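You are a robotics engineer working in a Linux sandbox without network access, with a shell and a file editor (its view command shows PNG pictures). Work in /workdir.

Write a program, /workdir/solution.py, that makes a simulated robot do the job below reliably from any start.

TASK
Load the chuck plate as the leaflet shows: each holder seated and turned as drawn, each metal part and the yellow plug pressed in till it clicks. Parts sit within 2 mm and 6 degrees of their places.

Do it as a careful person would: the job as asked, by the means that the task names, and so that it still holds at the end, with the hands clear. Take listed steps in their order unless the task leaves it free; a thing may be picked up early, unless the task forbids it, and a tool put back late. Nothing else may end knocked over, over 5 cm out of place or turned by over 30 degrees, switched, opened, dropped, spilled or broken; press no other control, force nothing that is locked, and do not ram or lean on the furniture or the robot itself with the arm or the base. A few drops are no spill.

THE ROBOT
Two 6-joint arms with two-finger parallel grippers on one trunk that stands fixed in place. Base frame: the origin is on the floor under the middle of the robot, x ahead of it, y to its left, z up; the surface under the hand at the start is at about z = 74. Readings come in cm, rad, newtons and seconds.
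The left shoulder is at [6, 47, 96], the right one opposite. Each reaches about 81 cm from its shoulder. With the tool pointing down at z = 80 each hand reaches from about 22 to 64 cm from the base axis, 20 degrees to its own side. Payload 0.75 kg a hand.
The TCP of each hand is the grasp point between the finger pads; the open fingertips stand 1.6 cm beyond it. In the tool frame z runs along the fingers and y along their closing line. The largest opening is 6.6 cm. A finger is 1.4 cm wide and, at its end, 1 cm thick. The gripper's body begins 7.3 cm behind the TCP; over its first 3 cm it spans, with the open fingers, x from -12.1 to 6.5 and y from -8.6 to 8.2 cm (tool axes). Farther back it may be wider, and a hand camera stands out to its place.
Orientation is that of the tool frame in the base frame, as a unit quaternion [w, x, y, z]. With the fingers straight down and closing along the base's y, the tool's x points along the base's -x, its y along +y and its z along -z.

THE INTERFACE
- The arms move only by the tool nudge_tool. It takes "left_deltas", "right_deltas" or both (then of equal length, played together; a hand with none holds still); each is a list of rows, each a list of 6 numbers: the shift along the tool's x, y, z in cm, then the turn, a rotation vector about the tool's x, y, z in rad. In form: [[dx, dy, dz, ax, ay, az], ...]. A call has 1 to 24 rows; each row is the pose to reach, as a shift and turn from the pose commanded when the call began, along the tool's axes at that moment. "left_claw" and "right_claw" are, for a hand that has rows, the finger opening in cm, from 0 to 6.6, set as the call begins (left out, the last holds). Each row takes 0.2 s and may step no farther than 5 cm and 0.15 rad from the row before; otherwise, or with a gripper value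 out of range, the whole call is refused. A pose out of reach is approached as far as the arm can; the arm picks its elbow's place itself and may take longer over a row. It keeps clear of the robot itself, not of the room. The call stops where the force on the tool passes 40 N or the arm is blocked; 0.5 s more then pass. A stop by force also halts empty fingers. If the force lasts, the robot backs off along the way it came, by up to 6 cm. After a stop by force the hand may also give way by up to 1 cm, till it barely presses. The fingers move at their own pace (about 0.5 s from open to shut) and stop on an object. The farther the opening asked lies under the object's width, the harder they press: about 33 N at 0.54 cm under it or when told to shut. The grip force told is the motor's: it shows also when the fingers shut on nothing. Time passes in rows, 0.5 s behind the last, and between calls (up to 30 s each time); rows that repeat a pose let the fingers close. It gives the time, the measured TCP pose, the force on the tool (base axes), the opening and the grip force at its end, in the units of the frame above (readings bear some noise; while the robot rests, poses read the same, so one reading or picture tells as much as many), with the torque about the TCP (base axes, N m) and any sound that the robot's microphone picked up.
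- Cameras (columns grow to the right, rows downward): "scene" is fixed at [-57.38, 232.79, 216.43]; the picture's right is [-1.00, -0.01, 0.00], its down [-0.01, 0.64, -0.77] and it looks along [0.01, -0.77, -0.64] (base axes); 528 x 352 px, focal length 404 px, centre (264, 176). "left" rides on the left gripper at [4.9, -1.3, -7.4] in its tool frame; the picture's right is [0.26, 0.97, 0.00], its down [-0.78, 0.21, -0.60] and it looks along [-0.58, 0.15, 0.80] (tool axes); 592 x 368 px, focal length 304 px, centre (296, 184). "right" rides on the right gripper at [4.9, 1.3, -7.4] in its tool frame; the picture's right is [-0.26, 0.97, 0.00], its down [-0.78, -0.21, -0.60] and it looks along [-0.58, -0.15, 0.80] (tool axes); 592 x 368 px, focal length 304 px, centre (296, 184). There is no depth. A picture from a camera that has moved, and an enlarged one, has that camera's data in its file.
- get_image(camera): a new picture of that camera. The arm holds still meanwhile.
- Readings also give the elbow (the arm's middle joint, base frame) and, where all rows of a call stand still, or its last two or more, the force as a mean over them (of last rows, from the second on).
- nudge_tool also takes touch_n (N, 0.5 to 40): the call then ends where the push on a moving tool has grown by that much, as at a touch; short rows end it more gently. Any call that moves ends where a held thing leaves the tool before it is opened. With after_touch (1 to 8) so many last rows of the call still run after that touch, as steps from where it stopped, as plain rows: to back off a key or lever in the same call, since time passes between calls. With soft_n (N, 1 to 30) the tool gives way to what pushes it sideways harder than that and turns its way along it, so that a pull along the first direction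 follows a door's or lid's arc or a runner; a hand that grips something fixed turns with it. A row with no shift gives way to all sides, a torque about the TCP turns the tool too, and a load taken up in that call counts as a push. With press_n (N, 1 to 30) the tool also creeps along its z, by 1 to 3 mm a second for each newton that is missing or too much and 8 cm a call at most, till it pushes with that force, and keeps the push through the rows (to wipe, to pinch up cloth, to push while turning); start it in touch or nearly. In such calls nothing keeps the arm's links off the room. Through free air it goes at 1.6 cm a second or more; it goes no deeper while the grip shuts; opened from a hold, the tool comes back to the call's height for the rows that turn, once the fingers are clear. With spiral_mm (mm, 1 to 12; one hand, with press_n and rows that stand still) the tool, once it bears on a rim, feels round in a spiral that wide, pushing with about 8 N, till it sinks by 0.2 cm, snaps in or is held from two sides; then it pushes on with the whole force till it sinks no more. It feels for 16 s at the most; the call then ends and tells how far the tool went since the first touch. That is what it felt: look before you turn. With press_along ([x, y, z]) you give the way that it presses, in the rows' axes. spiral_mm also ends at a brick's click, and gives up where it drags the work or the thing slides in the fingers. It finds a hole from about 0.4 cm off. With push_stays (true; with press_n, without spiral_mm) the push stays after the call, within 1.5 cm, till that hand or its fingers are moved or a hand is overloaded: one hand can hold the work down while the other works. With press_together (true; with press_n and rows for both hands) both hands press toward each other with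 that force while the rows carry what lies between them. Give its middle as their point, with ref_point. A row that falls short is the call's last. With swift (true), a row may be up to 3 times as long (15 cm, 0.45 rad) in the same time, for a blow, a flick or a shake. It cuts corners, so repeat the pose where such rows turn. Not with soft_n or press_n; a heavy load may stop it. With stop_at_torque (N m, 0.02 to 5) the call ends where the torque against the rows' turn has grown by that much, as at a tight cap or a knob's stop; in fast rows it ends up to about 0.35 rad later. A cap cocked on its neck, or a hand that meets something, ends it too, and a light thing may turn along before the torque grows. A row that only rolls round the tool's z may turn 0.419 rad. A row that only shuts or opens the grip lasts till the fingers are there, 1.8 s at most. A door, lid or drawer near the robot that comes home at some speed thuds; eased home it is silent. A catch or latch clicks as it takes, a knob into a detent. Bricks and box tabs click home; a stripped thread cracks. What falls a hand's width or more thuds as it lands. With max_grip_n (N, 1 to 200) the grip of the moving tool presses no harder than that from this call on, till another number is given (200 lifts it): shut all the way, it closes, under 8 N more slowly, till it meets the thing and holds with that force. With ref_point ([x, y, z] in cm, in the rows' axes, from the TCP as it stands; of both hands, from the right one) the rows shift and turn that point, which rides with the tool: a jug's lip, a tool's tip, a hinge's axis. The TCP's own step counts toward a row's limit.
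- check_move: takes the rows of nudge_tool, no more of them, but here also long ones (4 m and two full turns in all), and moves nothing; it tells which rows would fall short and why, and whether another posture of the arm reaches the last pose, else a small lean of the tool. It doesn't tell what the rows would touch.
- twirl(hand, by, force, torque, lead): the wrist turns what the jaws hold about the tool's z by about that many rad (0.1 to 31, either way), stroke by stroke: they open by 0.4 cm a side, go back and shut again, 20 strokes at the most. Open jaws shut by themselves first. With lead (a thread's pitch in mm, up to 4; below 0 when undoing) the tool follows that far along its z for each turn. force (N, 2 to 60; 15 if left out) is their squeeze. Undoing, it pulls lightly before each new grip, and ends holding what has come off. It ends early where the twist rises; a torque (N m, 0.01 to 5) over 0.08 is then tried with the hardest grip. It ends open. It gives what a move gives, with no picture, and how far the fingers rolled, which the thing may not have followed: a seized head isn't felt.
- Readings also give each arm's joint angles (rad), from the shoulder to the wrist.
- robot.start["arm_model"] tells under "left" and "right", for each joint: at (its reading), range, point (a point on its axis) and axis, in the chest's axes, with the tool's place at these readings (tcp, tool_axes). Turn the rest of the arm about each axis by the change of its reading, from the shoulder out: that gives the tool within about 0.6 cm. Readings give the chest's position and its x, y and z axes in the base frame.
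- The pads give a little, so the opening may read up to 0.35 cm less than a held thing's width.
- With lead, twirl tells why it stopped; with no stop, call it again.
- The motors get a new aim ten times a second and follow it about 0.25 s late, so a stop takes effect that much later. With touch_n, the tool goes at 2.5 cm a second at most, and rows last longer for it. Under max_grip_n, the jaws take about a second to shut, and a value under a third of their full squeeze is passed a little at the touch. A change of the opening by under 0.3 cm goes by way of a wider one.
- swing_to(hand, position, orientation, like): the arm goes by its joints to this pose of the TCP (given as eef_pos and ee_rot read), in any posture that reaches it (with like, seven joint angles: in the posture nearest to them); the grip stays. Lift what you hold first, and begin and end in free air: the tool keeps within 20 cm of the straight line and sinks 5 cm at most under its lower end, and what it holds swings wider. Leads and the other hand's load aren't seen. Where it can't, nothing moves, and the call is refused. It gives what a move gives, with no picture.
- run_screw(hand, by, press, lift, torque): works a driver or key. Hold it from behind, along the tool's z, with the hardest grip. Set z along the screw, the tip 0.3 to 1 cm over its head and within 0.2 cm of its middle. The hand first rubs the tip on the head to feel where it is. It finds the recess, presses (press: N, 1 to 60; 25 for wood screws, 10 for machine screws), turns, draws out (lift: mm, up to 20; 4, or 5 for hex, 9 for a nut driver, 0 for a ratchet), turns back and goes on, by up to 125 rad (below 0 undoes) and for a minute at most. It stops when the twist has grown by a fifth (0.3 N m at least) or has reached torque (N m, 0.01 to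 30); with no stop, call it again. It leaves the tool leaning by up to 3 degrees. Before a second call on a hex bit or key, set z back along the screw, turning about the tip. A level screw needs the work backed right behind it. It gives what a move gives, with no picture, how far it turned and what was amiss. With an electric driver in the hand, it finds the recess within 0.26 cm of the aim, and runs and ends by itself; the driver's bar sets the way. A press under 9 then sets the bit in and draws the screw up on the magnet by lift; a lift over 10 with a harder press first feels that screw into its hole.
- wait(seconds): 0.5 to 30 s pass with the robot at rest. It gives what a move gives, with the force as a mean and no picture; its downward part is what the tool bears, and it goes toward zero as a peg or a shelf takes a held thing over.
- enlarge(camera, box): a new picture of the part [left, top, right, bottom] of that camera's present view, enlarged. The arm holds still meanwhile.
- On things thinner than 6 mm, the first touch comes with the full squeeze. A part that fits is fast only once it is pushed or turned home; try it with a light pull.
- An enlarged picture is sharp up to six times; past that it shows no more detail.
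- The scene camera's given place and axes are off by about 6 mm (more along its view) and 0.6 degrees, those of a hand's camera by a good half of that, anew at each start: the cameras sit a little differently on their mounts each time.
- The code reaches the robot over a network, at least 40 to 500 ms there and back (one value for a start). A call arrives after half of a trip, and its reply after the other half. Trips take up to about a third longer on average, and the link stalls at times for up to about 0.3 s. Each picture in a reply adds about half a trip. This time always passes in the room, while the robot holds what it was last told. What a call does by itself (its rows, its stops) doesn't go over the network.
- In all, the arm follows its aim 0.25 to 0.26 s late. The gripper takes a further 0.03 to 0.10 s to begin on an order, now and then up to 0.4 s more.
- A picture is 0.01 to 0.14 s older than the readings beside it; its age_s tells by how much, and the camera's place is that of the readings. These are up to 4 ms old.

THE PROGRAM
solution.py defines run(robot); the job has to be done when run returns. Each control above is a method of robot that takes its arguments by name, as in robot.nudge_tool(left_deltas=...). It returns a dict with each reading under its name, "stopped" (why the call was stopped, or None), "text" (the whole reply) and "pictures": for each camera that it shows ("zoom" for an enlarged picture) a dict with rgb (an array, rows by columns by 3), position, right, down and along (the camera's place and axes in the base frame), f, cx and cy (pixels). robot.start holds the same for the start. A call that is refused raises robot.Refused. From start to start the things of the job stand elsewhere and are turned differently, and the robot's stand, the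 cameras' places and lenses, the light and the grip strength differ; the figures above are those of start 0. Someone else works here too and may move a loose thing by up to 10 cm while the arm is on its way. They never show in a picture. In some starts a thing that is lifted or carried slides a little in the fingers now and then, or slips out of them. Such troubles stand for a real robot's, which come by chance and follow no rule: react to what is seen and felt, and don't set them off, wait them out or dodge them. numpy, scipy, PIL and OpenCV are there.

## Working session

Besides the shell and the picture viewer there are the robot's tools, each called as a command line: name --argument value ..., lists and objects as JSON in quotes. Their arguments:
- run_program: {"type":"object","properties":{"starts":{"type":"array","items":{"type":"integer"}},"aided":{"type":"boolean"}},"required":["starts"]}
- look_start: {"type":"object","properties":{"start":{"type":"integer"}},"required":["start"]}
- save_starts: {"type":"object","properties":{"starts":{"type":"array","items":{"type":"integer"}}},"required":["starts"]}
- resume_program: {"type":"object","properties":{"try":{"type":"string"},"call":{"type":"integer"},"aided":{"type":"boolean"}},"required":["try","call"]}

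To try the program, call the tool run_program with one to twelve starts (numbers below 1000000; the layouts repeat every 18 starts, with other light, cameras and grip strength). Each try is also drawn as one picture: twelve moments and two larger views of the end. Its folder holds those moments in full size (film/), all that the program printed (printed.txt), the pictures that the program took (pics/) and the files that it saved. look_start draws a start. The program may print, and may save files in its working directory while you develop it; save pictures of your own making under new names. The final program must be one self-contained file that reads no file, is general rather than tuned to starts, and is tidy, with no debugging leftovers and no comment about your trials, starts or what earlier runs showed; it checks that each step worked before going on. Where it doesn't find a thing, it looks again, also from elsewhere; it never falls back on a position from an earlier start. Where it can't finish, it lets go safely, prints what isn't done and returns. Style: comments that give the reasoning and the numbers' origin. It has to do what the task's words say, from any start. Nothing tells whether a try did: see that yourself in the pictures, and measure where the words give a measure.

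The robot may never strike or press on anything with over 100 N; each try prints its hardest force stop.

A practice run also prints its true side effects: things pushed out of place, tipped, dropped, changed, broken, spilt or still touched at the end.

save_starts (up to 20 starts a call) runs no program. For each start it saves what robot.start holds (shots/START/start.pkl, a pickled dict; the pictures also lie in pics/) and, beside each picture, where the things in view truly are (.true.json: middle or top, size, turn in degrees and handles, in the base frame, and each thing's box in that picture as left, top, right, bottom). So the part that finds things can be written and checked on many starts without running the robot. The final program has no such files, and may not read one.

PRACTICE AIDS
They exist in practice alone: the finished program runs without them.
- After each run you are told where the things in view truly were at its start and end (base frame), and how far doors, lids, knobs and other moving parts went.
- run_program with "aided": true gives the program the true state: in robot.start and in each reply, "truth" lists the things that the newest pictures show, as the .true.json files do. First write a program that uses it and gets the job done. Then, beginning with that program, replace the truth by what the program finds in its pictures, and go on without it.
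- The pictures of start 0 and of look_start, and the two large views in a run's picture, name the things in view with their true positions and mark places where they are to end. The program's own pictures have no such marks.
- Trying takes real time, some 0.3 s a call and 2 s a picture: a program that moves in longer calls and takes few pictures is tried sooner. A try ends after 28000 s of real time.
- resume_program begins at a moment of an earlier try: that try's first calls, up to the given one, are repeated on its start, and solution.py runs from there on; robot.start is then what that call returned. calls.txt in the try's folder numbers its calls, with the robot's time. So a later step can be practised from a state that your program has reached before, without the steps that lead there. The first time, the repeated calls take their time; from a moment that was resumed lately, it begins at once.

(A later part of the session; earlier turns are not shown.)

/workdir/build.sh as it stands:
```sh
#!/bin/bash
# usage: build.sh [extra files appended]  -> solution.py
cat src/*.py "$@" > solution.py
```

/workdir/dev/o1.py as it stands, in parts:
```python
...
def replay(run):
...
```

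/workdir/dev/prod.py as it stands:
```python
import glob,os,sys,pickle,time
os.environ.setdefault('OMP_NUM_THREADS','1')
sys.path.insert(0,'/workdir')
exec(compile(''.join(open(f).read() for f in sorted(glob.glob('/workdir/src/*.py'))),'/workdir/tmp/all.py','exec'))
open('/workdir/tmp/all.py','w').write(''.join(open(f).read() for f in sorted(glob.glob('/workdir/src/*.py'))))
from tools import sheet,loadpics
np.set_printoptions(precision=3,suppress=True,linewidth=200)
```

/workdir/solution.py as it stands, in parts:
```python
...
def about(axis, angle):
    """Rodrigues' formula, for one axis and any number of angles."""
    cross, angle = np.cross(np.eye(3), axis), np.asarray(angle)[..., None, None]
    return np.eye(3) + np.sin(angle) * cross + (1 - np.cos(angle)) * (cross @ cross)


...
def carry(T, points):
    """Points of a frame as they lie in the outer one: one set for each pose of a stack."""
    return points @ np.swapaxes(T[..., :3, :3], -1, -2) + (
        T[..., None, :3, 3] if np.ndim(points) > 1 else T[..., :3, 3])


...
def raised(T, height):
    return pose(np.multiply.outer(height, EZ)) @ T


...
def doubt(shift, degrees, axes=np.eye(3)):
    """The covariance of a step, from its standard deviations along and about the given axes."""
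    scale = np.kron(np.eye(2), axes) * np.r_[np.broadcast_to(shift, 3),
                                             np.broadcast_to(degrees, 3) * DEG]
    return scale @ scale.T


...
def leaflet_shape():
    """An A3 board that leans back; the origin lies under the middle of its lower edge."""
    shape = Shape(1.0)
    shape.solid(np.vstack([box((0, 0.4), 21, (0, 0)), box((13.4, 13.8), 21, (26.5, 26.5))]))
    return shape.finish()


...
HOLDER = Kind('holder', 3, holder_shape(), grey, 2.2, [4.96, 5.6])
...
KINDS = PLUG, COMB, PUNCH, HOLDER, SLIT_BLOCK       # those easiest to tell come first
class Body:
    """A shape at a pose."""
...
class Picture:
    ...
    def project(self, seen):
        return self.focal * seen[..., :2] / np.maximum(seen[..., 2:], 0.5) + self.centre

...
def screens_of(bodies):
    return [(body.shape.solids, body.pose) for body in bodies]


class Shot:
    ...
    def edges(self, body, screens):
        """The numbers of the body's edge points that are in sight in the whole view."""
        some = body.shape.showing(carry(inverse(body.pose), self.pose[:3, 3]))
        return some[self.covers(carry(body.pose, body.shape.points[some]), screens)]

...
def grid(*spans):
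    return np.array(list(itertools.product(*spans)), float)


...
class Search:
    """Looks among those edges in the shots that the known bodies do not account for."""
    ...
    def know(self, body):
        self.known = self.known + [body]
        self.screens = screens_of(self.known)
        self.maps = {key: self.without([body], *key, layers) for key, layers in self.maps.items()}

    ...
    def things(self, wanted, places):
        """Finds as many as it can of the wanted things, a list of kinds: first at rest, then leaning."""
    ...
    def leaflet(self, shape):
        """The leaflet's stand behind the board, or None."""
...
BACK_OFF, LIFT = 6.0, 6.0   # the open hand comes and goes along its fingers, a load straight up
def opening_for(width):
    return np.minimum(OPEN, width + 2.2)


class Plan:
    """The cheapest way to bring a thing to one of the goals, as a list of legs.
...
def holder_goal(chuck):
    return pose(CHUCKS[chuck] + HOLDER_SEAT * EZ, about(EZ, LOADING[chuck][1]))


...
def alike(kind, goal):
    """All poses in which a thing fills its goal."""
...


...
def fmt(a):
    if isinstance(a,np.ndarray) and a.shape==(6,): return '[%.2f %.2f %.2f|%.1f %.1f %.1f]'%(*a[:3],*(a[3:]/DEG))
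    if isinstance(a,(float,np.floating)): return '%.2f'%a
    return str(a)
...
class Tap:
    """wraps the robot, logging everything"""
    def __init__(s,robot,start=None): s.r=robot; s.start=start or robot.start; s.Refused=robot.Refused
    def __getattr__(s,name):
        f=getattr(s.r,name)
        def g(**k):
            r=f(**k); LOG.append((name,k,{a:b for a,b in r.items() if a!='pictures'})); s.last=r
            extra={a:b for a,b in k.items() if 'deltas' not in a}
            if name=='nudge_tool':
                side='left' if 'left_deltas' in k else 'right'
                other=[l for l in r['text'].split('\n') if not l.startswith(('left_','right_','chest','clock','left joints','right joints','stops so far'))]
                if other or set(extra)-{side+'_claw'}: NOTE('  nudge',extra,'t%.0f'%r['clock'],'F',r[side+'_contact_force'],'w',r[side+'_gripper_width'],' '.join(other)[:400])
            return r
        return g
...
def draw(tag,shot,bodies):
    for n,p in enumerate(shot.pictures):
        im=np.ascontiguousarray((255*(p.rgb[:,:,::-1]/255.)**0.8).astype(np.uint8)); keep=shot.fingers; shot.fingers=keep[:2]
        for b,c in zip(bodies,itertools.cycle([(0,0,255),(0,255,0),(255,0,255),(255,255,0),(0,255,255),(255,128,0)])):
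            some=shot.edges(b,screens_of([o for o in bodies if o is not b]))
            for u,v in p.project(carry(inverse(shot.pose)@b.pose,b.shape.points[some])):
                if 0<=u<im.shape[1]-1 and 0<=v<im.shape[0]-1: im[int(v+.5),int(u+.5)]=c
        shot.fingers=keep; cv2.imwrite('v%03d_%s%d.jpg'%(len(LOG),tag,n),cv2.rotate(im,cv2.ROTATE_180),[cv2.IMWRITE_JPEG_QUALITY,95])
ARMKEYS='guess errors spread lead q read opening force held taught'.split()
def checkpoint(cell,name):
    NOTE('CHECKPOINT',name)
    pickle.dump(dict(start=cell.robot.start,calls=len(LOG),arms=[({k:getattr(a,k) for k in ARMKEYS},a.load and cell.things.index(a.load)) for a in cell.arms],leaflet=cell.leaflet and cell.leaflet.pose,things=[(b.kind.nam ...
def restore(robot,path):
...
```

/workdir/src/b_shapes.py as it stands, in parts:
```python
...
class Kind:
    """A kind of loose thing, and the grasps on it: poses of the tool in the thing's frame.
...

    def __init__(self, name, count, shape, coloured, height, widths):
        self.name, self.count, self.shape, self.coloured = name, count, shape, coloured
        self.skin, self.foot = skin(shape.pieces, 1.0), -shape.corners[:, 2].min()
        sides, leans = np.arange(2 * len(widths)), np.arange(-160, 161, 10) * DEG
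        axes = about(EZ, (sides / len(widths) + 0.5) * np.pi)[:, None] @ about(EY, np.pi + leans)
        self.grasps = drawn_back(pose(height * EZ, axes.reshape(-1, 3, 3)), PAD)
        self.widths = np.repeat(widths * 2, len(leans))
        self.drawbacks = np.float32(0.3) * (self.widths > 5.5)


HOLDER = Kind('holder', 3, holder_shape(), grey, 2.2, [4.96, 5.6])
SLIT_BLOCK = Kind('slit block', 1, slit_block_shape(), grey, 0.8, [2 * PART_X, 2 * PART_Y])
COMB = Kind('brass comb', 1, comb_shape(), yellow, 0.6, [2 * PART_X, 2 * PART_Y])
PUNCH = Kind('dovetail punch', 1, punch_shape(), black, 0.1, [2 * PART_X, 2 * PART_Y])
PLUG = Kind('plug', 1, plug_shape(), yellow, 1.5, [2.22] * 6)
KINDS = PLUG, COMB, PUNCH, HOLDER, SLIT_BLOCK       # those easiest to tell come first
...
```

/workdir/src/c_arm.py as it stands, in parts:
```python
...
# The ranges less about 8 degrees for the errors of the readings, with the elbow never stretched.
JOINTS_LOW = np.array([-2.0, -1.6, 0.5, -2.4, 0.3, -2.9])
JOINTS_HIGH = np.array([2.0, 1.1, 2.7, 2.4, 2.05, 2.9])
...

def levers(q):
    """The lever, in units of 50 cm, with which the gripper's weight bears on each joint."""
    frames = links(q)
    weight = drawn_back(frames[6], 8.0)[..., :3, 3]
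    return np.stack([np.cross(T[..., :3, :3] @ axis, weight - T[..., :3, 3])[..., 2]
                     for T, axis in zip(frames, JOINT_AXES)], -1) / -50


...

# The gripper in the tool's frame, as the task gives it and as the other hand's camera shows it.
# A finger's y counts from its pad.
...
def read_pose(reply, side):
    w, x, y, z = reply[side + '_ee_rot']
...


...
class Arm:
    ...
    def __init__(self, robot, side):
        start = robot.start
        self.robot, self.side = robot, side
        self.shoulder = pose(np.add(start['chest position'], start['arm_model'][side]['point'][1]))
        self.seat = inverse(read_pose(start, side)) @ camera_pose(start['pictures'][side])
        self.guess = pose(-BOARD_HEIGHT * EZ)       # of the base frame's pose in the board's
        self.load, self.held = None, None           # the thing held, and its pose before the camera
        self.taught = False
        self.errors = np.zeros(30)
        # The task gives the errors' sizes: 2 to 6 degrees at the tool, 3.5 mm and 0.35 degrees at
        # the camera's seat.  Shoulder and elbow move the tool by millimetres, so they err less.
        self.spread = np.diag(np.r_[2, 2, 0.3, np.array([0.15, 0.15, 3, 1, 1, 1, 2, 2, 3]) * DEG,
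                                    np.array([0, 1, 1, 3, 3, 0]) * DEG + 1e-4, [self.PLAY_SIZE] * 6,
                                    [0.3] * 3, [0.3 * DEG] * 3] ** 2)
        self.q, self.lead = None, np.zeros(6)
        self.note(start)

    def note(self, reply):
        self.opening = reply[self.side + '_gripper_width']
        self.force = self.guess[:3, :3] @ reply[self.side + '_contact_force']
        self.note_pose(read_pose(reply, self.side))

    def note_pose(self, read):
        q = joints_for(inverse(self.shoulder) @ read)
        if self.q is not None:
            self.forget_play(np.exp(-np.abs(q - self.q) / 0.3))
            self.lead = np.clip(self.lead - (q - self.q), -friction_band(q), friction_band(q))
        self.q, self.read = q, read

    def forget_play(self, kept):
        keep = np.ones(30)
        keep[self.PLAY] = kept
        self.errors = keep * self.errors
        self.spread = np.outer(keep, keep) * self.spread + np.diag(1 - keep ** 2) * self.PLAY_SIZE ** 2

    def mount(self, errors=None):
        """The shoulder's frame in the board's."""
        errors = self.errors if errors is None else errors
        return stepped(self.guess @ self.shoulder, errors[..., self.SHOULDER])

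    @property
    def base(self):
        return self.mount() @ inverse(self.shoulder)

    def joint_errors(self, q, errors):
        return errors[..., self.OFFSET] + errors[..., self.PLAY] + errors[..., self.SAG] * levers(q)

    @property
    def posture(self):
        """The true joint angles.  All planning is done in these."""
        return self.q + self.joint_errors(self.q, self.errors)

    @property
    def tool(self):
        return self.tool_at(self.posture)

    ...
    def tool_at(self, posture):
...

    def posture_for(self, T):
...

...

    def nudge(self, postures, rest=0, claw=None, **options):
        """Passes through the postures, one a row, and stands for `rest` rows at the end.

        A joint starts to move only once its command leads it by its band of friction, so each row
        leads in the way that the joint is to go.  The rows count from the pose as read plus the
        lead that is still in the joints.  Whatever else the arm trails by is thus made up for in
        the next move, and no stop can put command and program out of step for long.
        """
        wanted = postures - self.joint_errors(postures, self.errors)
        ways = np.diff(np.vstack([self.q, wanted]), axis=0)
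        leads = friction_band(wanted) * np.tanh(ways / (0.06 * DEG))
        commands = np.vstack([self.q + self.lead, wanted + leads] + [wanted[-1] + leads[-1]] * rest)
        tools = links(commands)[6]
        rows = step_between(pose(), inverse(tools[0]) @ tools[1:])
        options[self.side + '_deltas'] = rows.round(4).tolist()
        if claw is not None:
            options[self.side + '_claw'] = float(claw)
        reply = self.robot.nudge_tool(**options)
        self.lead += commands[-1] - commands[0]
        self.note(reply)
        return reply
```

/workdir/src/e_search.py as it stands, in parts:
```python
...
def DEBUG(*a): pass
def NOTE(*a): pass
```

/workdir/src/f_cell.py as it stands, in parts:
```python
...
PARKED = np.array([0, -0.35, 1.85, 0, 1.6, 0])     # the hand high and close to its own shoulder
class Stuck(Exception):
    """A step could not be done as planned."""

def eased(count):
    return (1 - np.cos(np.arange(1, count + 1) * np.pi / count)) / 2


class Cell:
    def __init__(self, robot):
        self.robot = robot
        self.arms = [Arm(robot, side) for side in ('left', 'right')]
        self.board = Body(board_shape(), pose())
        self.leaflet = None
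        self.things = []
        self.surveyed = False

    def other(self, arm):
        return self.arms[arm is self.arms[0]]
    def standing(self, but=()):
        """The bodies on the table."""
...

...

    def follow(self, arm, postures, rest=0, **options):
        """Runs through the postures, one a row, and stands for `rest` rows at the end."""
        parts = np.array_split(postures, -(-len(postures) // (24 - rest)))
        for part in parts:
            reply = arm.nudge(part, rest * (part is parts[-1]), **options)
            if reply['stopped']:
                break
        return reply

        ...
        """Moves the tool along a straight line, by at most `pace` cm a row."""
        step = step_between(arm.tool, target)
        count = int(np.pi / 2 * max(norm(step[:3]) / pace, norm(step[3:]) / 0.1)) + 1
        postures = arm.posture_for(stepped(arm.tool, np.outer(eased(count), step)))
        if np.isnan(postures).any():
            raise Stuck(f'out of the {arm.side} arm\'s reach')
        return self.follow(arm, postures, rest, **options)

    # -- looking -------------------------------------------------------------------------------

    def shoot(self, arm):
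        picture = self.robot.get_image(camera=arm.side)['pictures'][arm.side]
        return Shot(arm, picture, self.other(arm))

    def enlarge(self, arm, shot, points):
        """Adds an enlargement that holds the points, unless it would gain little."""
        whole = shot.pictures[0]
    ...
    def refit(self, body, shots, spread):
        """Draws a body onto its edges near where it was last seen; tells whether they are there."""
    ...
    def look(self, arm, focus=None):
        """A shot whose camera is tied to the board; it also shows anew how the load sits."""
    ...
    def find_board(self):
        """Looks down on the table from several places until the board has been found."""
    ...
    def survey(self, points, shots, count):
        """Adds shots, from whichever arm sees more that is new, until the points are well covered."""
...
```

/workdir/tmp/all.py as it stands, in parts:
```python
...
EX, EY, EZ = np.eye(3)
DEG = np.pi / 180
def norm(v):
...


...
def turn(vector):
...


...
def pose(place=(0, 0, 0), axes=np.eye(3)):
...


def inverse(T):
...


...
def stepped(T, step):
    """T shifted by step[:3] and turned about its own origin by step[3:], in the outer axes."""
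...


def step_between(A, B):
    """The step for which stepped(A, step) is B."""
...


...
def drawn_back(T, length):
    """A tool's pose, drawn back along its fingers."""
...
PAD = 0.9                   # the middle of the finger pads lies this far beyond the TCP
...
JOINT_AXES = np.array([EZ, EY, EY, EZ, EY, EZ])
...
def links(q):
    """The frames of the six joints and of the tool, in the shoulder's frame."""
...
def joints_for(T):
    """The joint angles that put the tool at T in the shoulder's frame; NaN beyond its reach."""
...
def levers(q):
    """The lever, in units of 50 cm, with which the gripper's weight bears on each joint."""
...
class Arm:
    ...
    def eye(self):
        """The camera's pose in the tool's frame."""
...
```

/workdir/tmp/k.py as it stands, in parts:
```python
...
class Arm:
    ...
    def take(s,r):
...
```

```bash
cd /workdir; cat > dev/o2.py <<'E'
__name__='x'; exec(open('dev/o1.py').read())
from scipy.optimize import least_squares
import glob
runs=[p.split('/')[1] for p in sorted(glob.glob('runs/010*/log.pkl'))]
ALL=[]
for run in runs:
    R=replay(run)
    for side in R:
        rec=[e for e in R[side] if not e['stop'] and np.isfinite(e['cs']).all() and np.isfinite(e['q']).all()]
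        C=links(np.array([e['cs'][-1] for e in rec]))[6]; q=np.array([e['q'] for e in rec]); 
        last=np.array([e['cs'][-1]-(e['cs'][-2]) for e in rec]); mv=np.array([e['q']-e['q0'] for e in rec]); d=np.tanh(mv/(1.5*DEG)); lv=levers(q)
        ALL.append((C,q,d,lv,np.abs(last),run,side))
def resid(x,i,P):
    C,q,d,lv,last=ALL[i][:5]; E=pose(x[:3],turn(x[3:])); lag=(joints_for(E@C)-q)/DEG
    return lag-(P[0]*d+P[1]*lv+P[2]*d*np.abs(lv)+P[3]+P[4]*d*np.minimum(last/DEG,2))
P=np.zeros((5,6)); X=np.zeros((len(ALL),6))
for it in range(8):
    for i in range(len(ALL)): X[i]=least_squares(lambda x:np.r_[np.nan_to_num(resid(x,i,P)).ravel(),x[:3]*.3,x[3:]*20],X[i]).x
    lag=np.vstack([resid(X[i],i,0*P) for i in range(len(ALL))]); d=np.vstack([a[2] for a in ALL]); lv=np.vstack([a[3] for a in ALL]); la=np.vstack([a[4] for a in ALL])
    for j in range(6):
        A=np.c_[d[:,j],lv[:,j],d[:,j]*np.abs(lv[:,j]),np.ones(len(d)),d[:,j]*np.minimum(la[:,j]/DEG,2)]; ok=np.isfinite(lag[:,j]); P[:,j]=np.linalg.solve(A[ok].T@A[ok]+.1*np.eye(5),A[ok].T@lag[ok,j])
print(P); r=np.vstack([resid(X[i],i,P) for i in range(len(ALL))]); print('rms',np.nanstd(r,0),len(r)); print(np.c_[X[:,:3],X[:,3:]/DEG][:10])
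for i in range(0,len(ALL),3): print(ALL[i][5:],np.nanmean(resid(X[i],i,P)*ALL[i][2],0).round(2),np.nanstd(resid(X[i],i,P),0).round(2))
E
python3 dev/o2.py
```

```text
[[ 0.115  0.101  0.592  0.019  0.133  0.117]
 [ 0.    -1.101 -0.636 -1.557 -0.808  0.   ]
 [ 0.     0.534 -0.464  0.502 -0.03   0.   ]
 [ 0.005  0.109 -0.026 -0.042 -0.046  0.049]
 [-0.05   0.121  0.108  0.08   0.146  0.091]]
rms [0.11  0.189 0.225 0.171 0.205 0.227] 292
[[ 0.    -0.152 -0.072 -0.86  -0.531  0.129]
 [ 0.1    0.208 -0.086  0.831 -0.578 -0.169]
 [ 0.062  0.08  -0.003  0.757 -0.693  0.1  ]
 [ 0.171 -0.154 -0.097 -0.742 -0.718 -0.052]
 [ 0.157 -0.202 -0.198 -1.119 -0.711  0.059]
 [ 0.15   0.116 -0.055  0.471 -0.666 -0.102]
 [ 0.152  0.145 -0.064  0.651 -0.631 -0.051]
 [ 0.141  0.107 -0.124  0.49  -0.845 -0.011]
 [ 0.078 -0.141 -0.086 -1.026 -0.526  0.051]
 [ 0.077  0.12   0.018  0.492 -0.443 -0.059]]
('010_start11', 'left') [ 0.    0.06  0.09 -0.04  0.08 -0.1 ] [0.09 0.13 0.18 0.28 0.14 0.3 ]
('010_start12', 'right') [ 0.01 -0.05  0.03  0.05 -0.08 -0.03] [0.09 0.16 0.15 0.12 0.22 0.12]
('010_start14', 'left') [-0.   -0.02 -0.06 -0.06 -0.02  0.08] [0.14 0.18 0.3  0.14 0.16 0.2 ]
('010_start15', 'right') [ 0.08  0.05  0.14  0.05 -0.17  0.05] [0.18 0.16 0.27 0.18 0.26 0.22]
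('010_start3', 'left') [-0.01  0.08  0.05  0.   -0.02 -0.19] [0.11 0.19 0.23 0.21 0.19 0.28]
('010_start4', 'right') [-0.01 -0.    0.12 -0.04 -0.02  0.08] [0.07 0.2  0.16 0.12 0.11 0.2 ]
('010_start7', 'left') [ 0.02 -0.01 -0.02  0.06  0.04  0.07] [0.1  0.13 0.17 0.22 0.18 0.21]
('010_start8', 'right') [0.05 0.06 0.04 0.02 0.07 0.  ] [0.1  0.1  0.22 0.13 0.25 0.22]
```

```bash
cd /workdir; cat > dev/o3.py <<'E'
__name__='x'; exec(open('dev/o1.py').read())
from scipy.optimize import least_squares
import glob
def jac(q):
    fr=links(q); A=np.stack([T[...,:3,:3]@a for T,a in zip(fr,JOINT_AXES)],-2); O=np.stack([T[...,:3,3] for T in fr[:6]],-2)
    J=lambda p:np.cross(A,p[...,None,:]-O)/100
    pad=J(drawn_back(fr[6],-PAD)[...,:3,3]); own=-(0.8*J(fr[2][...,:3,3])*(np.arange(6)<2)[:,None]+.8*J(fr[4][...,:3,3])+.36*pad)[...,2]
    return own,-pad[...,2]
runs=[p.split('/')[1] for p in sorted(glob.glob('runs/01[01]*/log.pkl'))]
ALL=[]
for run in runs:
    R=replay(run)
    for side in R:
        rec=[]
        for e in R[side]:
            if e['stop']: break
            if np.isfinite(e['cs']).all() and np.isfinite(e['q']).all() and not (run[:3]=='011' and (e['n'] in (55,) or e['n']>70) and side=='right'): rec.append(e)
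        C=links(np.array([e['cs'][-1] for e in rec]))[6]; q=np.array([e['q'] for e in rec]); m=np.array([.33*(4.9<e['w']<5.1) for e in rec])
        last=np.array([e['cs'][-1]-(e['cs'][-2]) for e in rec]); mv=np.array([e['q']-e['q0'] for e in rec]); d=np.tanh(mv/(1.5*DEG)); own,lv=jac(q); lv=lv*m[:,None]
        X=np.stack([d,own,lv,d*np.abs(own+lv),d*np.minimum(np.abs(last)/DEG,2)],-1)
        ALL.append((C,q,X,run,side))
def resid(x,i,P):
    C,q,X=ALL[i][:3]; E=pose(x[:3],turn(x[3:])); lag=(joints_for(E@C)-q)/DEG
    return lag-(X*P).sum(-1)
P=np.zeros((6,5)); Z=np.zeros((len(ALL),6))
for it in range(25):
    for i in range(len(ALL)): Z[i]=least_squares(lambda x:np.r_[np.nan_to_num(resid(x,i,P)).ravel(),x[:3]*.1,x[3:]*5],Z[i]).x
    lag=np.vstack([resid(Z[i],i,0*P) for i in range(len(ALL))]); X=np.vstack([a[2] for a in ALL])
    for j in range(6):
        A=X[:,j]; ok=np.isfinite(lag[:,j]); P[j]=np.linalg.solve(A[ok].T@A[ok]+np.diag([.01,1e-4,1e-4,1e-2,1e-2]),A[ok].T@lag[ok,j])
print('dir own load dir*|M| dir*speed'); print(P); r=np.vstack([resid(Z[i],i,P) for i in range(len(ALL))]); print('rms',np.nanstd(r,0),len(r))
E
python3 dev/o3.py; grep -n "swing" runs/01[5-8]*/trace.txt | head -5 | cut -c1-300
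```

```text
runs/017_start1/trace.txt:2:swing 0001, 1.0]]
runs/017_start1/trace.txt:33:swing 1.489, 0.286]Traceback (most recent call last):
  File "/workdir/dev/o3.py", line 19, in <module>
    last=np.array([e['cs'][-1]-(e['cs'][-2]) for e in rec]); mv=np.array([e['q']-e['q0'] for e in rec]); d=np.tanh(mv/(1.5*DEG)); own,lv=jac(q); lv=lv*m[:,None]
                                ~~~~~~~^^^^
IndexError: index -2 is out of bounds for axis 0 with size 1
```

```bash
cd /workdir; sed -i "s/e\['cs'\]\[-1\]-(e\['cs'\]\[-2\])/e['cs'][-1]-e['cs'][-2:][0]/" dev/o3.py; python3 dev/o3.py
```

```text
dir own load dir*|M| dir*speed
[[  0.146   0.      0.      0.     -0.056]
 [  0.272  -1.621  -1.275   0.598   0.091]
 [  0.743  -1.291   0.395  -1.322   0.126]
 [  0.031  -5.807  -3.846   1.247   0.097]
 [  0.148  -3.415 -14.082  -0.479   0.139]
 [  0.136   0.     -0.      0.      0.071]]
rms [0.113 0.211 0.257 0.165 0.211 0.224] 343
```

```bash
cd /workdir
python3 - <<'E'
import re
s=open('src/c_arm.py').read()
a=s.index('def levers(q):'); b=s.index('# The gripper in the tool')
s=s[:a]+'''def jacobians(q):
    """How the elbow, the wrist and the pads move, in m for each rad of each joint."""
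    frames = links(q)
    axes = np.stack([T[..., :3, :3] @ axis for T, axis in zip(frames, JOINT_AXES)], -2)
    origins = np.stack([T[..., :3, 3] for T in frames[:6]], -2)
    return [np.cross(axes, T[..., None, :3, 3] - origins) * (np.arange(6) < joints)[:, None] / 100
            for T, joints in ((frames[2], 2), (frames[4], 3), (drawn_back(frames[6], -PAD), 6))]


def levers(q):
    """The lever, in units of 50 cm, with which the hand's weight bears on each joint."""
    _, wrist, pads = jacobians(q)
    return -(0.43 * wrist + 0.57 * pads)[..., 2] / 0.5


def moments(q, force):
    """The moments on the joints, in N m, of the arm's own weight and of a force at the pads.

    The arm weighs like 8 N at the elbow, 8 N at the wrist and 3.5 N at the pads.
    """
    elbow, wrist, pads = jacobians(q)
    return -(7.9 * elbow + 7.9 * wrist + 3.5 * pads)[..., 2], (pads @ force[..., None])[..., 0]


# Measured from how far the readings trail the commands.  The motors make up for only a part of
# the arm's own weight, and the shoulder's gear has so much friction under load that it cannot
# lift against more than STALL, though it holds and lowers much more.
STIFFNESS = np.array([260, 260, 230, 55, 50, 50])               # N m / rad
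UNBALANCED = np.array([0, 0.72, 0.53, 0.55, 0.3, 0])            # share of the own weight
FRICTION = np.array([0.15, 0.3, 0.3, 0.14, 0.18, 0.16]) * DEG
FRICTION_SHARE = np.array([0, 0.32, 0.1, 0.05, 0.05, 0])        # of the moment on the joint
STALL = 11.5                                                    # N m


def burden(q, weight):
    """The moment on the shoulder, as a share of what it can lift."""
    return sum(moments(q, -weight * EZ))[..., 1] / STALL


def trail(q, force, ways):
    """How far each joint trails its command; `ways` tells, from -1 to 1, which way it moves."""
    own, outer = moments(q, force)
    band = FRICTION + FRICTION_SHARE * np.abs(own + outer) / STIFFNESS
    return ways * band - (UNBALANCED * own + outer) / STIFFNESS


'''+s[b:]
s=s.replace('''        self.q, self.lead = None, np.zeros(6)
        self.note(start)
''','''        self.q = None
        self.note(start)
        self.rebase()
''')
a=s.index('    def note(self, reply):'); b=s.index('    def forget_play')
s=s[:a]+'''    def note(self, reply):
        self.opening = reply[self.side + '_gripper_width']
        self.force = self.guess[:3, :3] @ reply[self.side + '_contact_force']
        q = joints_for(inverse(self.shoulder) @ read_pose(reply, self.side))
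        if self.q is not None:
            self.forget_play(np.exp(-np.abs(q - self.q) / 0.3))
        self.q = q

    def rebase(self):
        """At the start and after a stop, the command is known only to lie near the reading."""
        self.wanted, self.command_doubt = self.q, 25.0
        self.command = links(self.q + 0.5 * trail(self.q, -self.weight * EZ, 0))[6]

    @property
    def weight(self):
        return self.load.kind.weight if self.load else 0.0

'''+s[b:]
s=s.replace('''    @property
    def tool(self):
''','''    @property
    def aim(self):
        """The posture that the arm was last told to take."""
        return self.wanted + self.joint_errors(self.wanted, self.errors)

    @property
    def tool(self):
''')
a=s.index('    def nudge(self')
s=s[:a]+'''    def nudge(self, postures, rest=0, claw=None, push=None):
        """Passes through the postures, one a row, and stands for `rest` rows at the end.

        Each command leads its joint by the sag and the friction to be expected, and by what it
        takes to exert `push` (in N; given, even as zero, whenever the hand may touch something).
        Rows count from the last command, so that is kept track of; and after a free move, what
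        the joints trail by beyond expectation corrects it.
        """
        wanted = postures - self.joint_errors(postures, self.errors)
        ways = [np.zeros(6)]
        for step in np.diff(np.vstack([self.q, wanted]), axis=0):
            ways.append(np.clip(ways[-1] + step / (0.08 * DEG), -1, 1))
        force = -self.weight * EZ - (0 if push is None else push)
        trails = trail(wanted, force, np.array(ways[1:]))
        rows = step_between(pose(), inverse(self.command) @ links(wanted + trails)[6])
        # A change of the lead can make the first step longer than a row may be.
        first = int(max(norm(rows[0, :3]) / 4.5, norm(rows[0, 3:]) / 0.14)) + 1
        rows = np.vstack([np.outer(np.arange(1, first) / first, rows[0]), rows, *rows[[-1] * rest]])
        order = {self.side + '_deltas': rows[:24].round(5).tolist()}
        if claw is not None:
            order[self.side + '_claw'] = float(claw)
        reply = self.robot.nudge_tool(**order)
        self.note(reply)
        self.wanted, self.command = wanted[-1], self.command @ stepped(pose(), rows[:24][-1])
        MOVED(self, wanted, ways[-1], force, push, reply)
        if reply['stopped']:
            self.rebase()
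        elif push is None and np.abs(self.q - self.wanted).max() < (1 + self.command_doubt / 10) * 1.5 * DEG:
            gain = self.command_doubt / (self.command_doubt + 1)
            self.command = stepped(self.command, gain * step_between(
                self.command, links(self.q + trails[-1])[6]))
            self.command_doubt = gain + 0.15
        return reply


'''
open('src/c_arm.py','w').write(s)

s=open('src/b_shapes.py').read()
s=s.replace('''    def __init__(self, name, count, shape, coloured, height, widths):
        self.name, self.count, self.shape, self.coloured = name, count, shape, coloured
''','''    def __init__(self, name, count, weight, shape, coloured, height, widths):
        self.name, self.count, self.shape, self.coloured = name, count, shape, coloured
        self.weight = weight                                                    # N
''')
for k,w in (("'holder', 3",3.3),("'slit block', 1",3.4),("'brass comb', 1",6.1),("'dovetail punch', 1",5.8),("'plug', 1",0.2)):
    s=s.replace("Kind(%s, "%k,"Kind(%s, %s, "%(k,w))
open('src/b_shapes.py','w').write(s)
s=open('src/e_search.py').read()
s=s.replace("def NOTE(*a): pass","def NOTE(*a): pass\ndef MOVED(*a): pass\ndef SAW(*a): pass")
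open('src/e_search.py','w').write(s)
E
tail -5 src/e_search.py; grep -n "Kind(" src/b_shapes.py
```

```text
def DEBUG(*a): pass
def NOTE(*a): pass
def MOVED(*a): pass
def SAW(*a): pass
306:HOLDER = Kind('holder', 3, 3.3, holder_shape(), grey, 2.2, [4.96, 5.6])
307:SLIT_BLOCK = Kind('slit block', 1, 3.4, slit_block_shape(), grey, 0.8, [2 * PART_X, 2 * PART_Y])
308:COMB = Kind('brass comb', 1, 6.1, comb_shape(), yellow, 0.6, [2 * PART_X, 2 * PART_Y])
309:PUNCH = Kind('dovetail punch', 1, 5.8, punch_shape(), black, 0.1, [2 * PART_X, 2 * PART_Y])
310:PLUG = Kind('plug', 1, 0.2, plug_shape(), yellow, 1.5, [2.22] * 6)
```

```bash
cd /workdir; python3 - <<'E'
s=open('src/c_arm.py').read()
s=s.replace('''        force = -self.weight * EZ - (0 if push is None else push)
''','''        # The push changes gradually over the rows.
        before, self.push = self.push, np.zeros(3) if push is None else push
        pushes = np.linspace(before, self.push, len(wanted) + 1)[1:]
        force = -self.weight * EZ - pushes @ self.mount()[:3, :3]
''')
s=s.replace('''        self.wanted, self.command_doubt = self.q, 25.0
''','''        self.wanted, self.push, self.command_doubt = self.q, np.zeros(3), 25.0
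''')
s=s.replace('''        self.taught = False
''','''        self.taught = False
        self.strength = 0.95                        # the burden that it is trusted to lift
''')
s=s.replace("JOINTS_LOW = np.array([-2.0, -1.6, 0.5, -2.4, 0.3, -2.9])","JOINTS_LOW = np.array([-2.0, -1.6, 0.5, -2.4, 0.3, -2.9])")
open('src/c_arm.py','w').write(s)

s=open('src/f_cell.py').read()
a=s.index('    def follow(self'); b=s.index('    # -- looking')
s=s[:a]+'''    def follow(self, arm, path, pace, rest=0, **options):
        """Runs along a dense path of postures, by `pace` cm a row at most; each call eases in and out.

        Near full stretch the force reading makes much of the joints' friction, so that shoulder
        and elbow have to go slowly there, or the robot would stop.
        """
        tools = arm.tool_at(path)
        steps, turns = step_between(tools[:-1], tools[1:]), np.abs(np.diff(path, axis=0))
        rows = np.max([norm(steps[:, :3]), 30 * norm(steps[:, 3:]), 20 * turns.max(1),
                       42 * turns[:, 1:3].max(1) / path[1:, 2]], 0) / pace
        rows = np.r_[0, np.cumsum(rows + 1e-6)]
        calls = int(rows[-1] / (13 - rest)) + 1
        for call in range(calls):
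            # Easing makes the middle rows pi/2 times as long as the mean.
            at = (call + eased(int(np.pi / 2 * rows[-1] / calls) + 2)) * rows[-1] / calls
            postures = np.column_stack([np.interp(at, rows, angles) for angles in path.T])
            reply = arm.nudge(postures, rest * (call == calls - 1), **options)
            self.heard += reply['text'].count('click')
            if arm.load and arm.opening < arm.gripped - 0.6 and 'claw' not in options:
                raise Dropped(f'the {arm.load.kind.name} slipped out of the fingers')
            if reply['stopped']:
                raise Stopped(f'the {arm.side} arm was stopped: {reply["stopped"]}')
            if options.get('push') is None and arm.q[1] - arm.wanted[1] > 3.5 * DEG:
                arm.strength = min(arm.strength, burden(arm.posture, arm.weight)) - 0.04
                raise Stopped(f'the {arm.side} shoulder could not lift its load')

    def ways(self, arm, goal):
        """Lists of waypoints in joint space, the plainest first."""
        def within(q, like):
            return np.clip(q, np.minimum(JOINTS_LOW, like), np.maximum(JOINTS_HIGH, like))

        # Leaning back at the shoulder lifts the hand at any reach; the wrist keeps its aim.
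        start, lean, lifts = arm.posture, np.array([0, -1, 0, 0, 1, 0]), (0, 0.12, 0.25, 0.4, 0.6)
        for up, down in sorted(itertools.product(lifts, repeat=2), key=sum):
            yield [start, within(start + up * lean, start), within(goal + down * lean, goal), goal]
        # A load that is too much for the shoulder is raised by elbow and wrist, and then swung in
        # under or beside the forearm, till the shoulder can take it.
        for bend, roll, rise, down in itertools.product(
                (1.6, 2.05), (0, 0.7, -0.7, 1.3, -1.3), (0.15, 0.4), (0.15, 0.4)):
            high = within(start - [0, 0, rise, 0, 0, 0], start)
            rolled = within(np.r_[high[:3], roll, high[4], high[5] + (high[3] - roll) * np.cos(high[4])], start)
            folded, top = np.r_[rolled[:4], bend, rolled[5]], within(goal + down * lean, goal)
            yield [start, high, rolled, folded, np.r_[folded[0], top[1:3], folded[3:]], top, goal]

    def route(self, arm, goal):
        """The plainest way that is clear and asks no more of the shoulder than it can give."""
        best = -np.inf, None
        for way in self.ways(arm, goal):
            legs = [np.linspace(a, b, 2 + int(np.abs(b - a) @ [30, 30, 25, 8, 10, 6]))
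                    for a, b in zip(way, way[1:]) if np.any(a != b)] or [np.array([goal, goal])]
            path = np.vstack(legs)
            overtaxed = np.diff(path[:, 1]).clip(None, 0) @ (burden(path[1:], arm.weight) > arm.strength)
            if 100 * overtaxed < best[0]:
                continue
            room, places = self.room(arm, path), arm.tool_at(path)[:, :3, 3]
            # In flight the arm may be 2 cm off its way; near the ends it is slow and true.
            needed = np.minimum(2.5, np.minimum(*(room[k] - 0.3 * abs(room[k]) + 0.2 * norm(places - places[k])
                                                  for k in (0, -1))) - 0.1)
            best = max(best, (min((room - needed).min(), 0) + 100 * overtaxed, legs), key=lambda pair: pair[0])
            if best[0] > -0.01:
                break
        NOTE('route', arm.side, best[0], len(best[1]), 'burden', burden(path[[0, -1]], arm.weight))
        if best[0] < -1.5:
            raise Stuck(f'no clear way for the {arm.side} arm')
        return best[1]

    def travel(self, arm, goal, **options):
        for pace in (3.0 if arm.load else 4.0, 1.5, 0.8):
            try:
                for leg in self.route(arm, goal):
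                    if np.abs(leg[-1] - leg[0]).max() > 0.02 or options:
                        self.follow(arm, leg, pace, **options)
                return
            except Stopped as stop:
                NOTE('STOPPED', stop)
                trouble = stop
        raise trouble

    def glide(self, arm, *targets, pace=0.8, **options):
        """Moves the tool along straight lines.  In touch, they go on from where the last one aimed."""
        start = arm.posture if options.get('push') is None else arm.aim
        corners = [arm.tool_at(start), *targets]
        tools = np.vstack([stepped(a, np.outer(np.linspace(0, 1, 12), step_between(a, b)))
                           for a, b in zip(corners, corners[1:])])
        path = arm.posture_for(tools)
        if np.isnan(path).any() or np.abs(np.diff(path, axis=0)).max() > 0.5:
            raise Stuck(f'out of the {arm.side} arm\\'s reach')
        if options.get('push') is None and burden(start, arm.weight) > arm.strength:
            path = shoulder_spared(path)
        self.follow(arm, path, pace, **options)

'''+s[b:]
s=s.replace('''def eased(count):''','''class Stopped(Stuck):
    """A move ended before its last row."""


class Dropped(Stuck):
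    """The hand has lost its load."""


class Lost(Stuck):
    """A thing is not where it was last seen."""


def shoulder_spared(path):
    """The path with the pads in the same places, but a shoulder that never rises."""
    def pads(q):
        return drawn_back(links(q)[6], -PAD)[:, :3, 3] / 100

    places, path = pads(path), path.copy()
    path[:, 1] = np.maximum.accumulate(path[:, 1])
    for _ in range(4):
        slopes = jacobians(path)[2] * (np.arange(6) != 1)[:, None]
        damped = inverse(slopes.swapaxes(1, 2) @ slopes + 0.05 ** 2 * np.eye(3))
        path += (slopes @ damped @ (places - pads(path))[..., None])[..., 0]
    return path


def eased(count):''')
s=s.replace('''        self.surveyed = False
''','''        self.surveyed = False
        self.heard = 0                              # clicks so far
''',1)
open('src/f_cell.py','w').write(s)
E
cat > src/h_job.py <<'E'


# ----------------------------------------------------------------------------------------------
# The job.
# ----------------------------------------------------------------------------------------------

class Job:
    def __init__(self, robot):
        self.cell = Cell(robot)
        self.holders = {}

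    def take_stock(self):
        cell = self.cell
        shots = [cell.find_board()]
        cell.survey(grid(np.arange(-10, 36, 4.0), np.arange(-48, 42, 4.0), [2.0]), shots, 12)
        search = Search(shots, [cell.board])
        cell.leaflet = search.leaflet(leaflet_shape())
        search.know(cell.leaflet)
        cell.things = search.things([kind for kind in KINDS for _ in range(kind.count)],
                                    grid(np.arange(-12, 37.), np.arange(-50, 42.), [0]))
        cell.surveyed = True

    def sight(self, arm, thing):
        cell = self.cell
        shot = cell.look(arm)
        found = cell.refit(thing, [shot], doubt(0.15, 1))
        SAW('sight', shot, cell.standing())
        if not found:
            raise Lost(f'the {thing.kind.name} is not where it was')

    def take(self, arm, thing, grasp, width):
        cell = self.cell
        cell.travel(cell.other(arm), PARKED)
        cell.travel(arm, arm.posture_for(drawn_back(thing.pose @ grasp, BACK_OFF)), claw=opening_for(width))
        for back in (2.5, 0):
            self.sight(arm, thing)
            NOTE('tool err', step_between(pose(), inverse(thing.pose @ grasp) @ arm.tool))
            cell.glide(arm, drawn_back(thing.pose @ grasp, back))
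        NOTE('tool err', step_between(pose(), inverse(thing.pose @ grasp) @ arm.tool))
        arm.nudge(arm.aim[None], 3, claw=0, push=np.zeros(3))
        if abs(arm.opening - width) > 0.5:
            raise Stuck(f'the grip on the {thing.kind.name} failed')
        arm.load, arm.gripped = thing, arm.opening
        arm.held = inverse(arm.tool @ arm.eye) @ thing.pose
        cell.glide(arm, raised(arm.tool, LIFT))
        shot = cell.look(arm)
        SAW('lift', shot, [thing] + cell.standing())
        NOTE('in hand', arm.opening, step_between(inverse(grasp), arm.in_hand))

    def carry_to(self, arm, at, **options):
        self.cell.glide(arm, at @ inverse(arm.in_hand), **options)

    def hover(self, arm, site, height):
        cell = self.cell
        cell.travel(arm, arm.posture_for(raised(site, height + 2) @ inverse(arm.in_hand)))
        cell.look(arm)
        self.carry_to(arm, raised(site, height))
        shot = cell.look(arm)
        SAW('hover', shot, [arm.load] + cell.standing())
        NOTE('hover err', step_between(raised(site, height), arm.load.pose))

    def release(self, arm):
        cell, thing = self.cell, arm.load
        thing.pose = arm.tool @ arm.in_hand
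        arm.load = None
        arm.nudge(np.array([arm.posture] * 2), push=np.zeros(3))
        arm.nudge(arm.aim[None], 3, claw=opening_for(arm.gripped), push=np.zeros(3))
        cell.glide(arm, drawn_back(arm.tool, BACK_OFF))
        self.sight(arm, thing)

    def seat(self, arm, site):
        self.hover(arm, site, 5.2)
        self.carry_to(arm, site, pace=0.5, push=-2 * EZ)
        self.carry_to(arm, site, push=-8 * EZ, rest=2)
        NOTE('seated', step_between(site, arm.tool @ arm.in_hand))
        thing = arm.load
        self.release(arm)
        NOTE('RESTS', step_between(site, thing.pose))
E
cat > dev/log.py <<'E'


import pickle, time, os
LOG=[]; MOVES=[]; FLOG=open('trace.txt','w',buffering=1); CLOCK=[0]
np.set_printoptions(precision=2,suppress=True,linewidth=200)
def fmt(a):
    if isinstance(a,np.ndarray) and a.shape==(6,): return '[%.2f %.2f %.2f|%.1f %.1f %.1f]'%(*a[:3],*(a[3:]/DEG))
    if isinstance(a,(float,np.floating)): return '%.2f'%a
    return str(a)
def NOTE(*a): print('#%d'%len(LOG),*map(fmt,a),file=FLOG)
def MOVED(arm,wanted,ways,force,push,reply):
    MOVES.append(dict(n=len(LOG),side=arm.side,q=arm.q,wanted=wanted,ways=ways,force=force[-1],push=push,cmd=arm.command,load=arm.load and arm.load.kind.name,stop=reply['stopped'],F=reply[arm.side+'_contact_force'],doubt=arm.command_doubt))
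    NOTE('   mv',arm.side[0],len(wanted),'t%.0f'%reply['clock'],'q',arm.q[[1,2,4]],'off',((arm.q-wanted[-1])/DEG).round(1),'F',(about(EZ,-arm.q[0])@reply[arm.side+'_contact_force']).round(0),'b%.2f'%burden(arm.q,arm.weight),'w',arm.opening,'' if push is None else push)
class Tap:
    """wraps the robot, logging everything"""
    def __init__(s,robot,start=None): s.r=robot; s.start=start or robot.start; s.Refused=robot.Refused
    def __getattr__(s,name):
        f=getattr(s.r,name)
        def g(**k):
            r=f(**k); LOG.append(name); s.last=r
            if name=='nudge_tool':
                other=[l for l in r['text'].split('\n') if not l.startswith(('left_','right_','chest','clock','left joints','right joints','stops so far'))]
                if other: NOTE('  TEXT',' '.join(other)[:400])
            return r
        return g
def dump(extra=None): pickle.dump((MOVES,extra),open('moves.pkl','wb'))
def SAW(tag,shot,bodies):
    for n,p in enumerate(shot.pictures):
        im=np.ascontiguousarray((255*(p.rgb[:,:,::-1]/255.)**0.8).astype(np.uint8)); keep=shot.fingers; shot.fingers=keep[:2]
        for b,c in zip(bodies,itertools.cycle([(0,0,255),(0,255,0),(255,0,255),(255,255,0),(0,255,255),(255,128,0)])):
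            some=shot.edges(b,screens_of([o for o in bodies if o is not b]))
            for u,v in p.project(carry(inverse(shot.pose)@b.pose,b.shape.points[some])):
                if 0<=u<im.shape[1]-1 and 0<=v<im.shape[0]-1: im[int(v+.5),int(u+.5)]=c
        shot.fingers=keep; cv2.imwrite('v%03d_%s%d.jpg'%(len(LOG),tag,n),cv2.rotate(im,cv2.ROTATE_180),[cv2.IMWRITE_JPEG_QUALITY,92])
def checkpoint(job,name):
    NOTE('CHECKPOINT',name); cell=job.cell; ix=lambda b:None if b is None else cell.things.index(b)
    pickle.dump(dict(start=cell.robot.start,calls=len(LOG),arms=[({k:v for k,v in a.__dict__.items() if k not in('robot','load')},ix(a.load)) for a in cell.arms],leaflet=cell.leaflet and cell.leaflet.pose,things=[(b.kind.name,b.pose) for b in cell.things],holders={k:ix(b) for k,b in job.holders.items()}),open(f'cp_{name}.pkl','wb'))
def restore(robot,path):
    D=pickle.load(open(path,'rb')); job=Job(Tap(robot,D['start'])); cell=job.cell; KN={k.name:k for k in KINDS}; LOG.extend([None]*D['calls'])
    cell.things=[Body(KN[n].shape,p,KN[n]) for n,p in D['things']]; cell.leaflet=Body(leaflet_shape(),D['leaflet']); cell.surveyed=True
    for a,(d,l) in zip(cell.arms,D['arms']): a.__dict__.update(d); a.load=None if l is None else cell.things[l]
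    job.holders={k:cell.things[i] for k,i in D['holders'].items()}
    return job
E
cat > dev/y1.py <<'E'
def run(robot):
    job=Job(Tap(robot)); cell=job.cell
    try:
        job.take_stock(); NOTE('found',[(b.kind.name,b.pose[:3,3].round(1)) for b in cell.things]); checkpoint(job,'survey'); H=[b for b in cell.things if b.kind is HOLDER]; C=[1,2,4]
        while H:
            PL={(h,c):Plan(cell,h,alike(HOLDER,holder_goal(c)),direct=True) for h in H for c in C}
            perm=min((list(zip(H,p)) for p in itertools.permutations(C)),key=lambda ps:sum(min(PL[x].cost,14) for x in ps))
            h,c=min(perm,key=lambda x:PL[x].cost); H.remove(h); C.remove(c); [(arm,g,site)]=PL[h,c].legs
            NOTE('PICK',c,arm.side); job.take(arm,h,HOLDER.grasps[g],HOLDER.widths[g]); job.seat(arm,site); job.holders[c]=h
        checkpoint(job,'holders')
    finally: dump()
E
./build.sh dev/log.py dev/y1.py; python3 -c "
exec(open('solution.py').read().replace(\"open('trace.txt'\",\"open('tmp/trace.txt'\"))
q=np.array([.3,.7,.9,0,1.2,0]); print(levers(q),burden(q,6),trail(q,-6*EZ,1)/DEG, trail(q,0*EZ,0)/DEG)"
```

```text
[-0.    1.16  0.68 -0.    0.08  0.  ] 1.036942691067815 [ 0.15 -0.98 -0.59  0.14 -0.35  0.16] [ 0.   -1.31 -0.48  0.   -0.08  0.  ]
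```

run_program --starts '[1]'

```text
start 1: the program ran to its end; ended at 304 s after 113 calls; force stops 0; side effects: none; picture: runs/020_start1/film.png
truly, at the start (base frame, cm): sprung holder middle [57.8, 14.2, 79.0], turned -4.0 degrees; sprung holder middle [58.9, 5.7, 79.0], turned 56.0 degrees; sprung holder middle [60.6, 28.7, 79.0], turned -107.0 degrees; slit block middle [61.2, -21.1, 79.1], turned 143.0 degrees; brass comb middle [52.2, -21.5, 78.3], turned -108.0 degrees; dovetail punch middle [47.0, -5.7, 78.8], turned 74.0 degrees; blanking plug middle [33.8, -31.4, 76.0], turned -38.0 degrees; chuck plate middle [35.7, 5.0, 77.9], turned -90.0 degrees; chuck kit board middle [42.0, 3.0, 76.9], turned -90.0 degrees
truly, at the end (base frame, cm): sprung holder middle [36.5, 18.5, 80.8], turned -180.0 degrees; sprung holder middle [36.5, -8.5, 80.8], turned 0.0 degrees; sprung holder middle [36.5, 9.5, 80.8], turned -90.0 degrees; slit block middle [61.2, -21.1, 79.1], turned 143.0 degrees; brass comb middle [52.2, -21.5, 78.3], turned -108.0 degrees; dovetail punch middle [47.0, -5.7, 78.8], turned 74.0 degrees; blanking plug middle [33.8, -31.4, 76.0], turned -38.0 degrees; chuck plate middle [35.7, 5.0, 77.9], turned -90.0 degrees; chuck kit board middle [42.0, 3.0, 76.9], turned -90.0 degrees; blue parts case middle [34.0, -46.0, 74.8], turned -8.0 degrees; brown mailer left inner wall middle [38.1, -57.6, 74.1], turned to 0.0 degrees (shut 90.0, open 0.0); red parts case middle [48.0, -45.5, 74.8], turned 7.0 degrees; brown mailer left wall top middle [38.1, -60.7, 74.1], turned to 0.0 degrees (shut 90.0, open 0.0); brown mailer left outer wall middle [38.1, -64.0, 74.1], turned to -0.0 degrees (shut 90.0, open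 0.0); brown mailer left front ear middle [30.1, -65.0, 74.1], turned to -0.0 degrees (shut 90.0, open 0.0); brown mailer left back ear middle [46.1, -64.9, 74.1], turned to 0.0 degrees (shut 90.0, open 0.0)
truly, parts that move: brown mailer left inner wall turns from 90 (shut) to 0 (open) degrees: 0 at the start, 0 to 0 on the way, 0 at the end; brown mailer left wall top turns from 90 (shut) to 0 (open) degrees: 0 at the start, 0 to 0 on the way, 0 at the end; brown mailer left outer wall turns from 90 (shut) to 0 (open) degrees: -0 at the start, -0 to -0 on the way, -0 at the end; brown mailer left front ear turns from 90 (shut) to 0 (open) degrees: -0 at the start, -0 to -0 on the way, -0 at the end; brown mailer left back ear turns from 90 (shut) to 0 (open) degrees: 0 at the start, 0 to 0 on the way, 0 at the end; brown mailer left lid wing turns from 90 (shut) to 0 (open) degrees: 0 at the start, 0 to 0 on the way, 0 at the end; brown mailer back wall turns from 90 (shut) to 0 (open) degrees: -0 at the start, -0 to -0 on the way, -0 at the end
```

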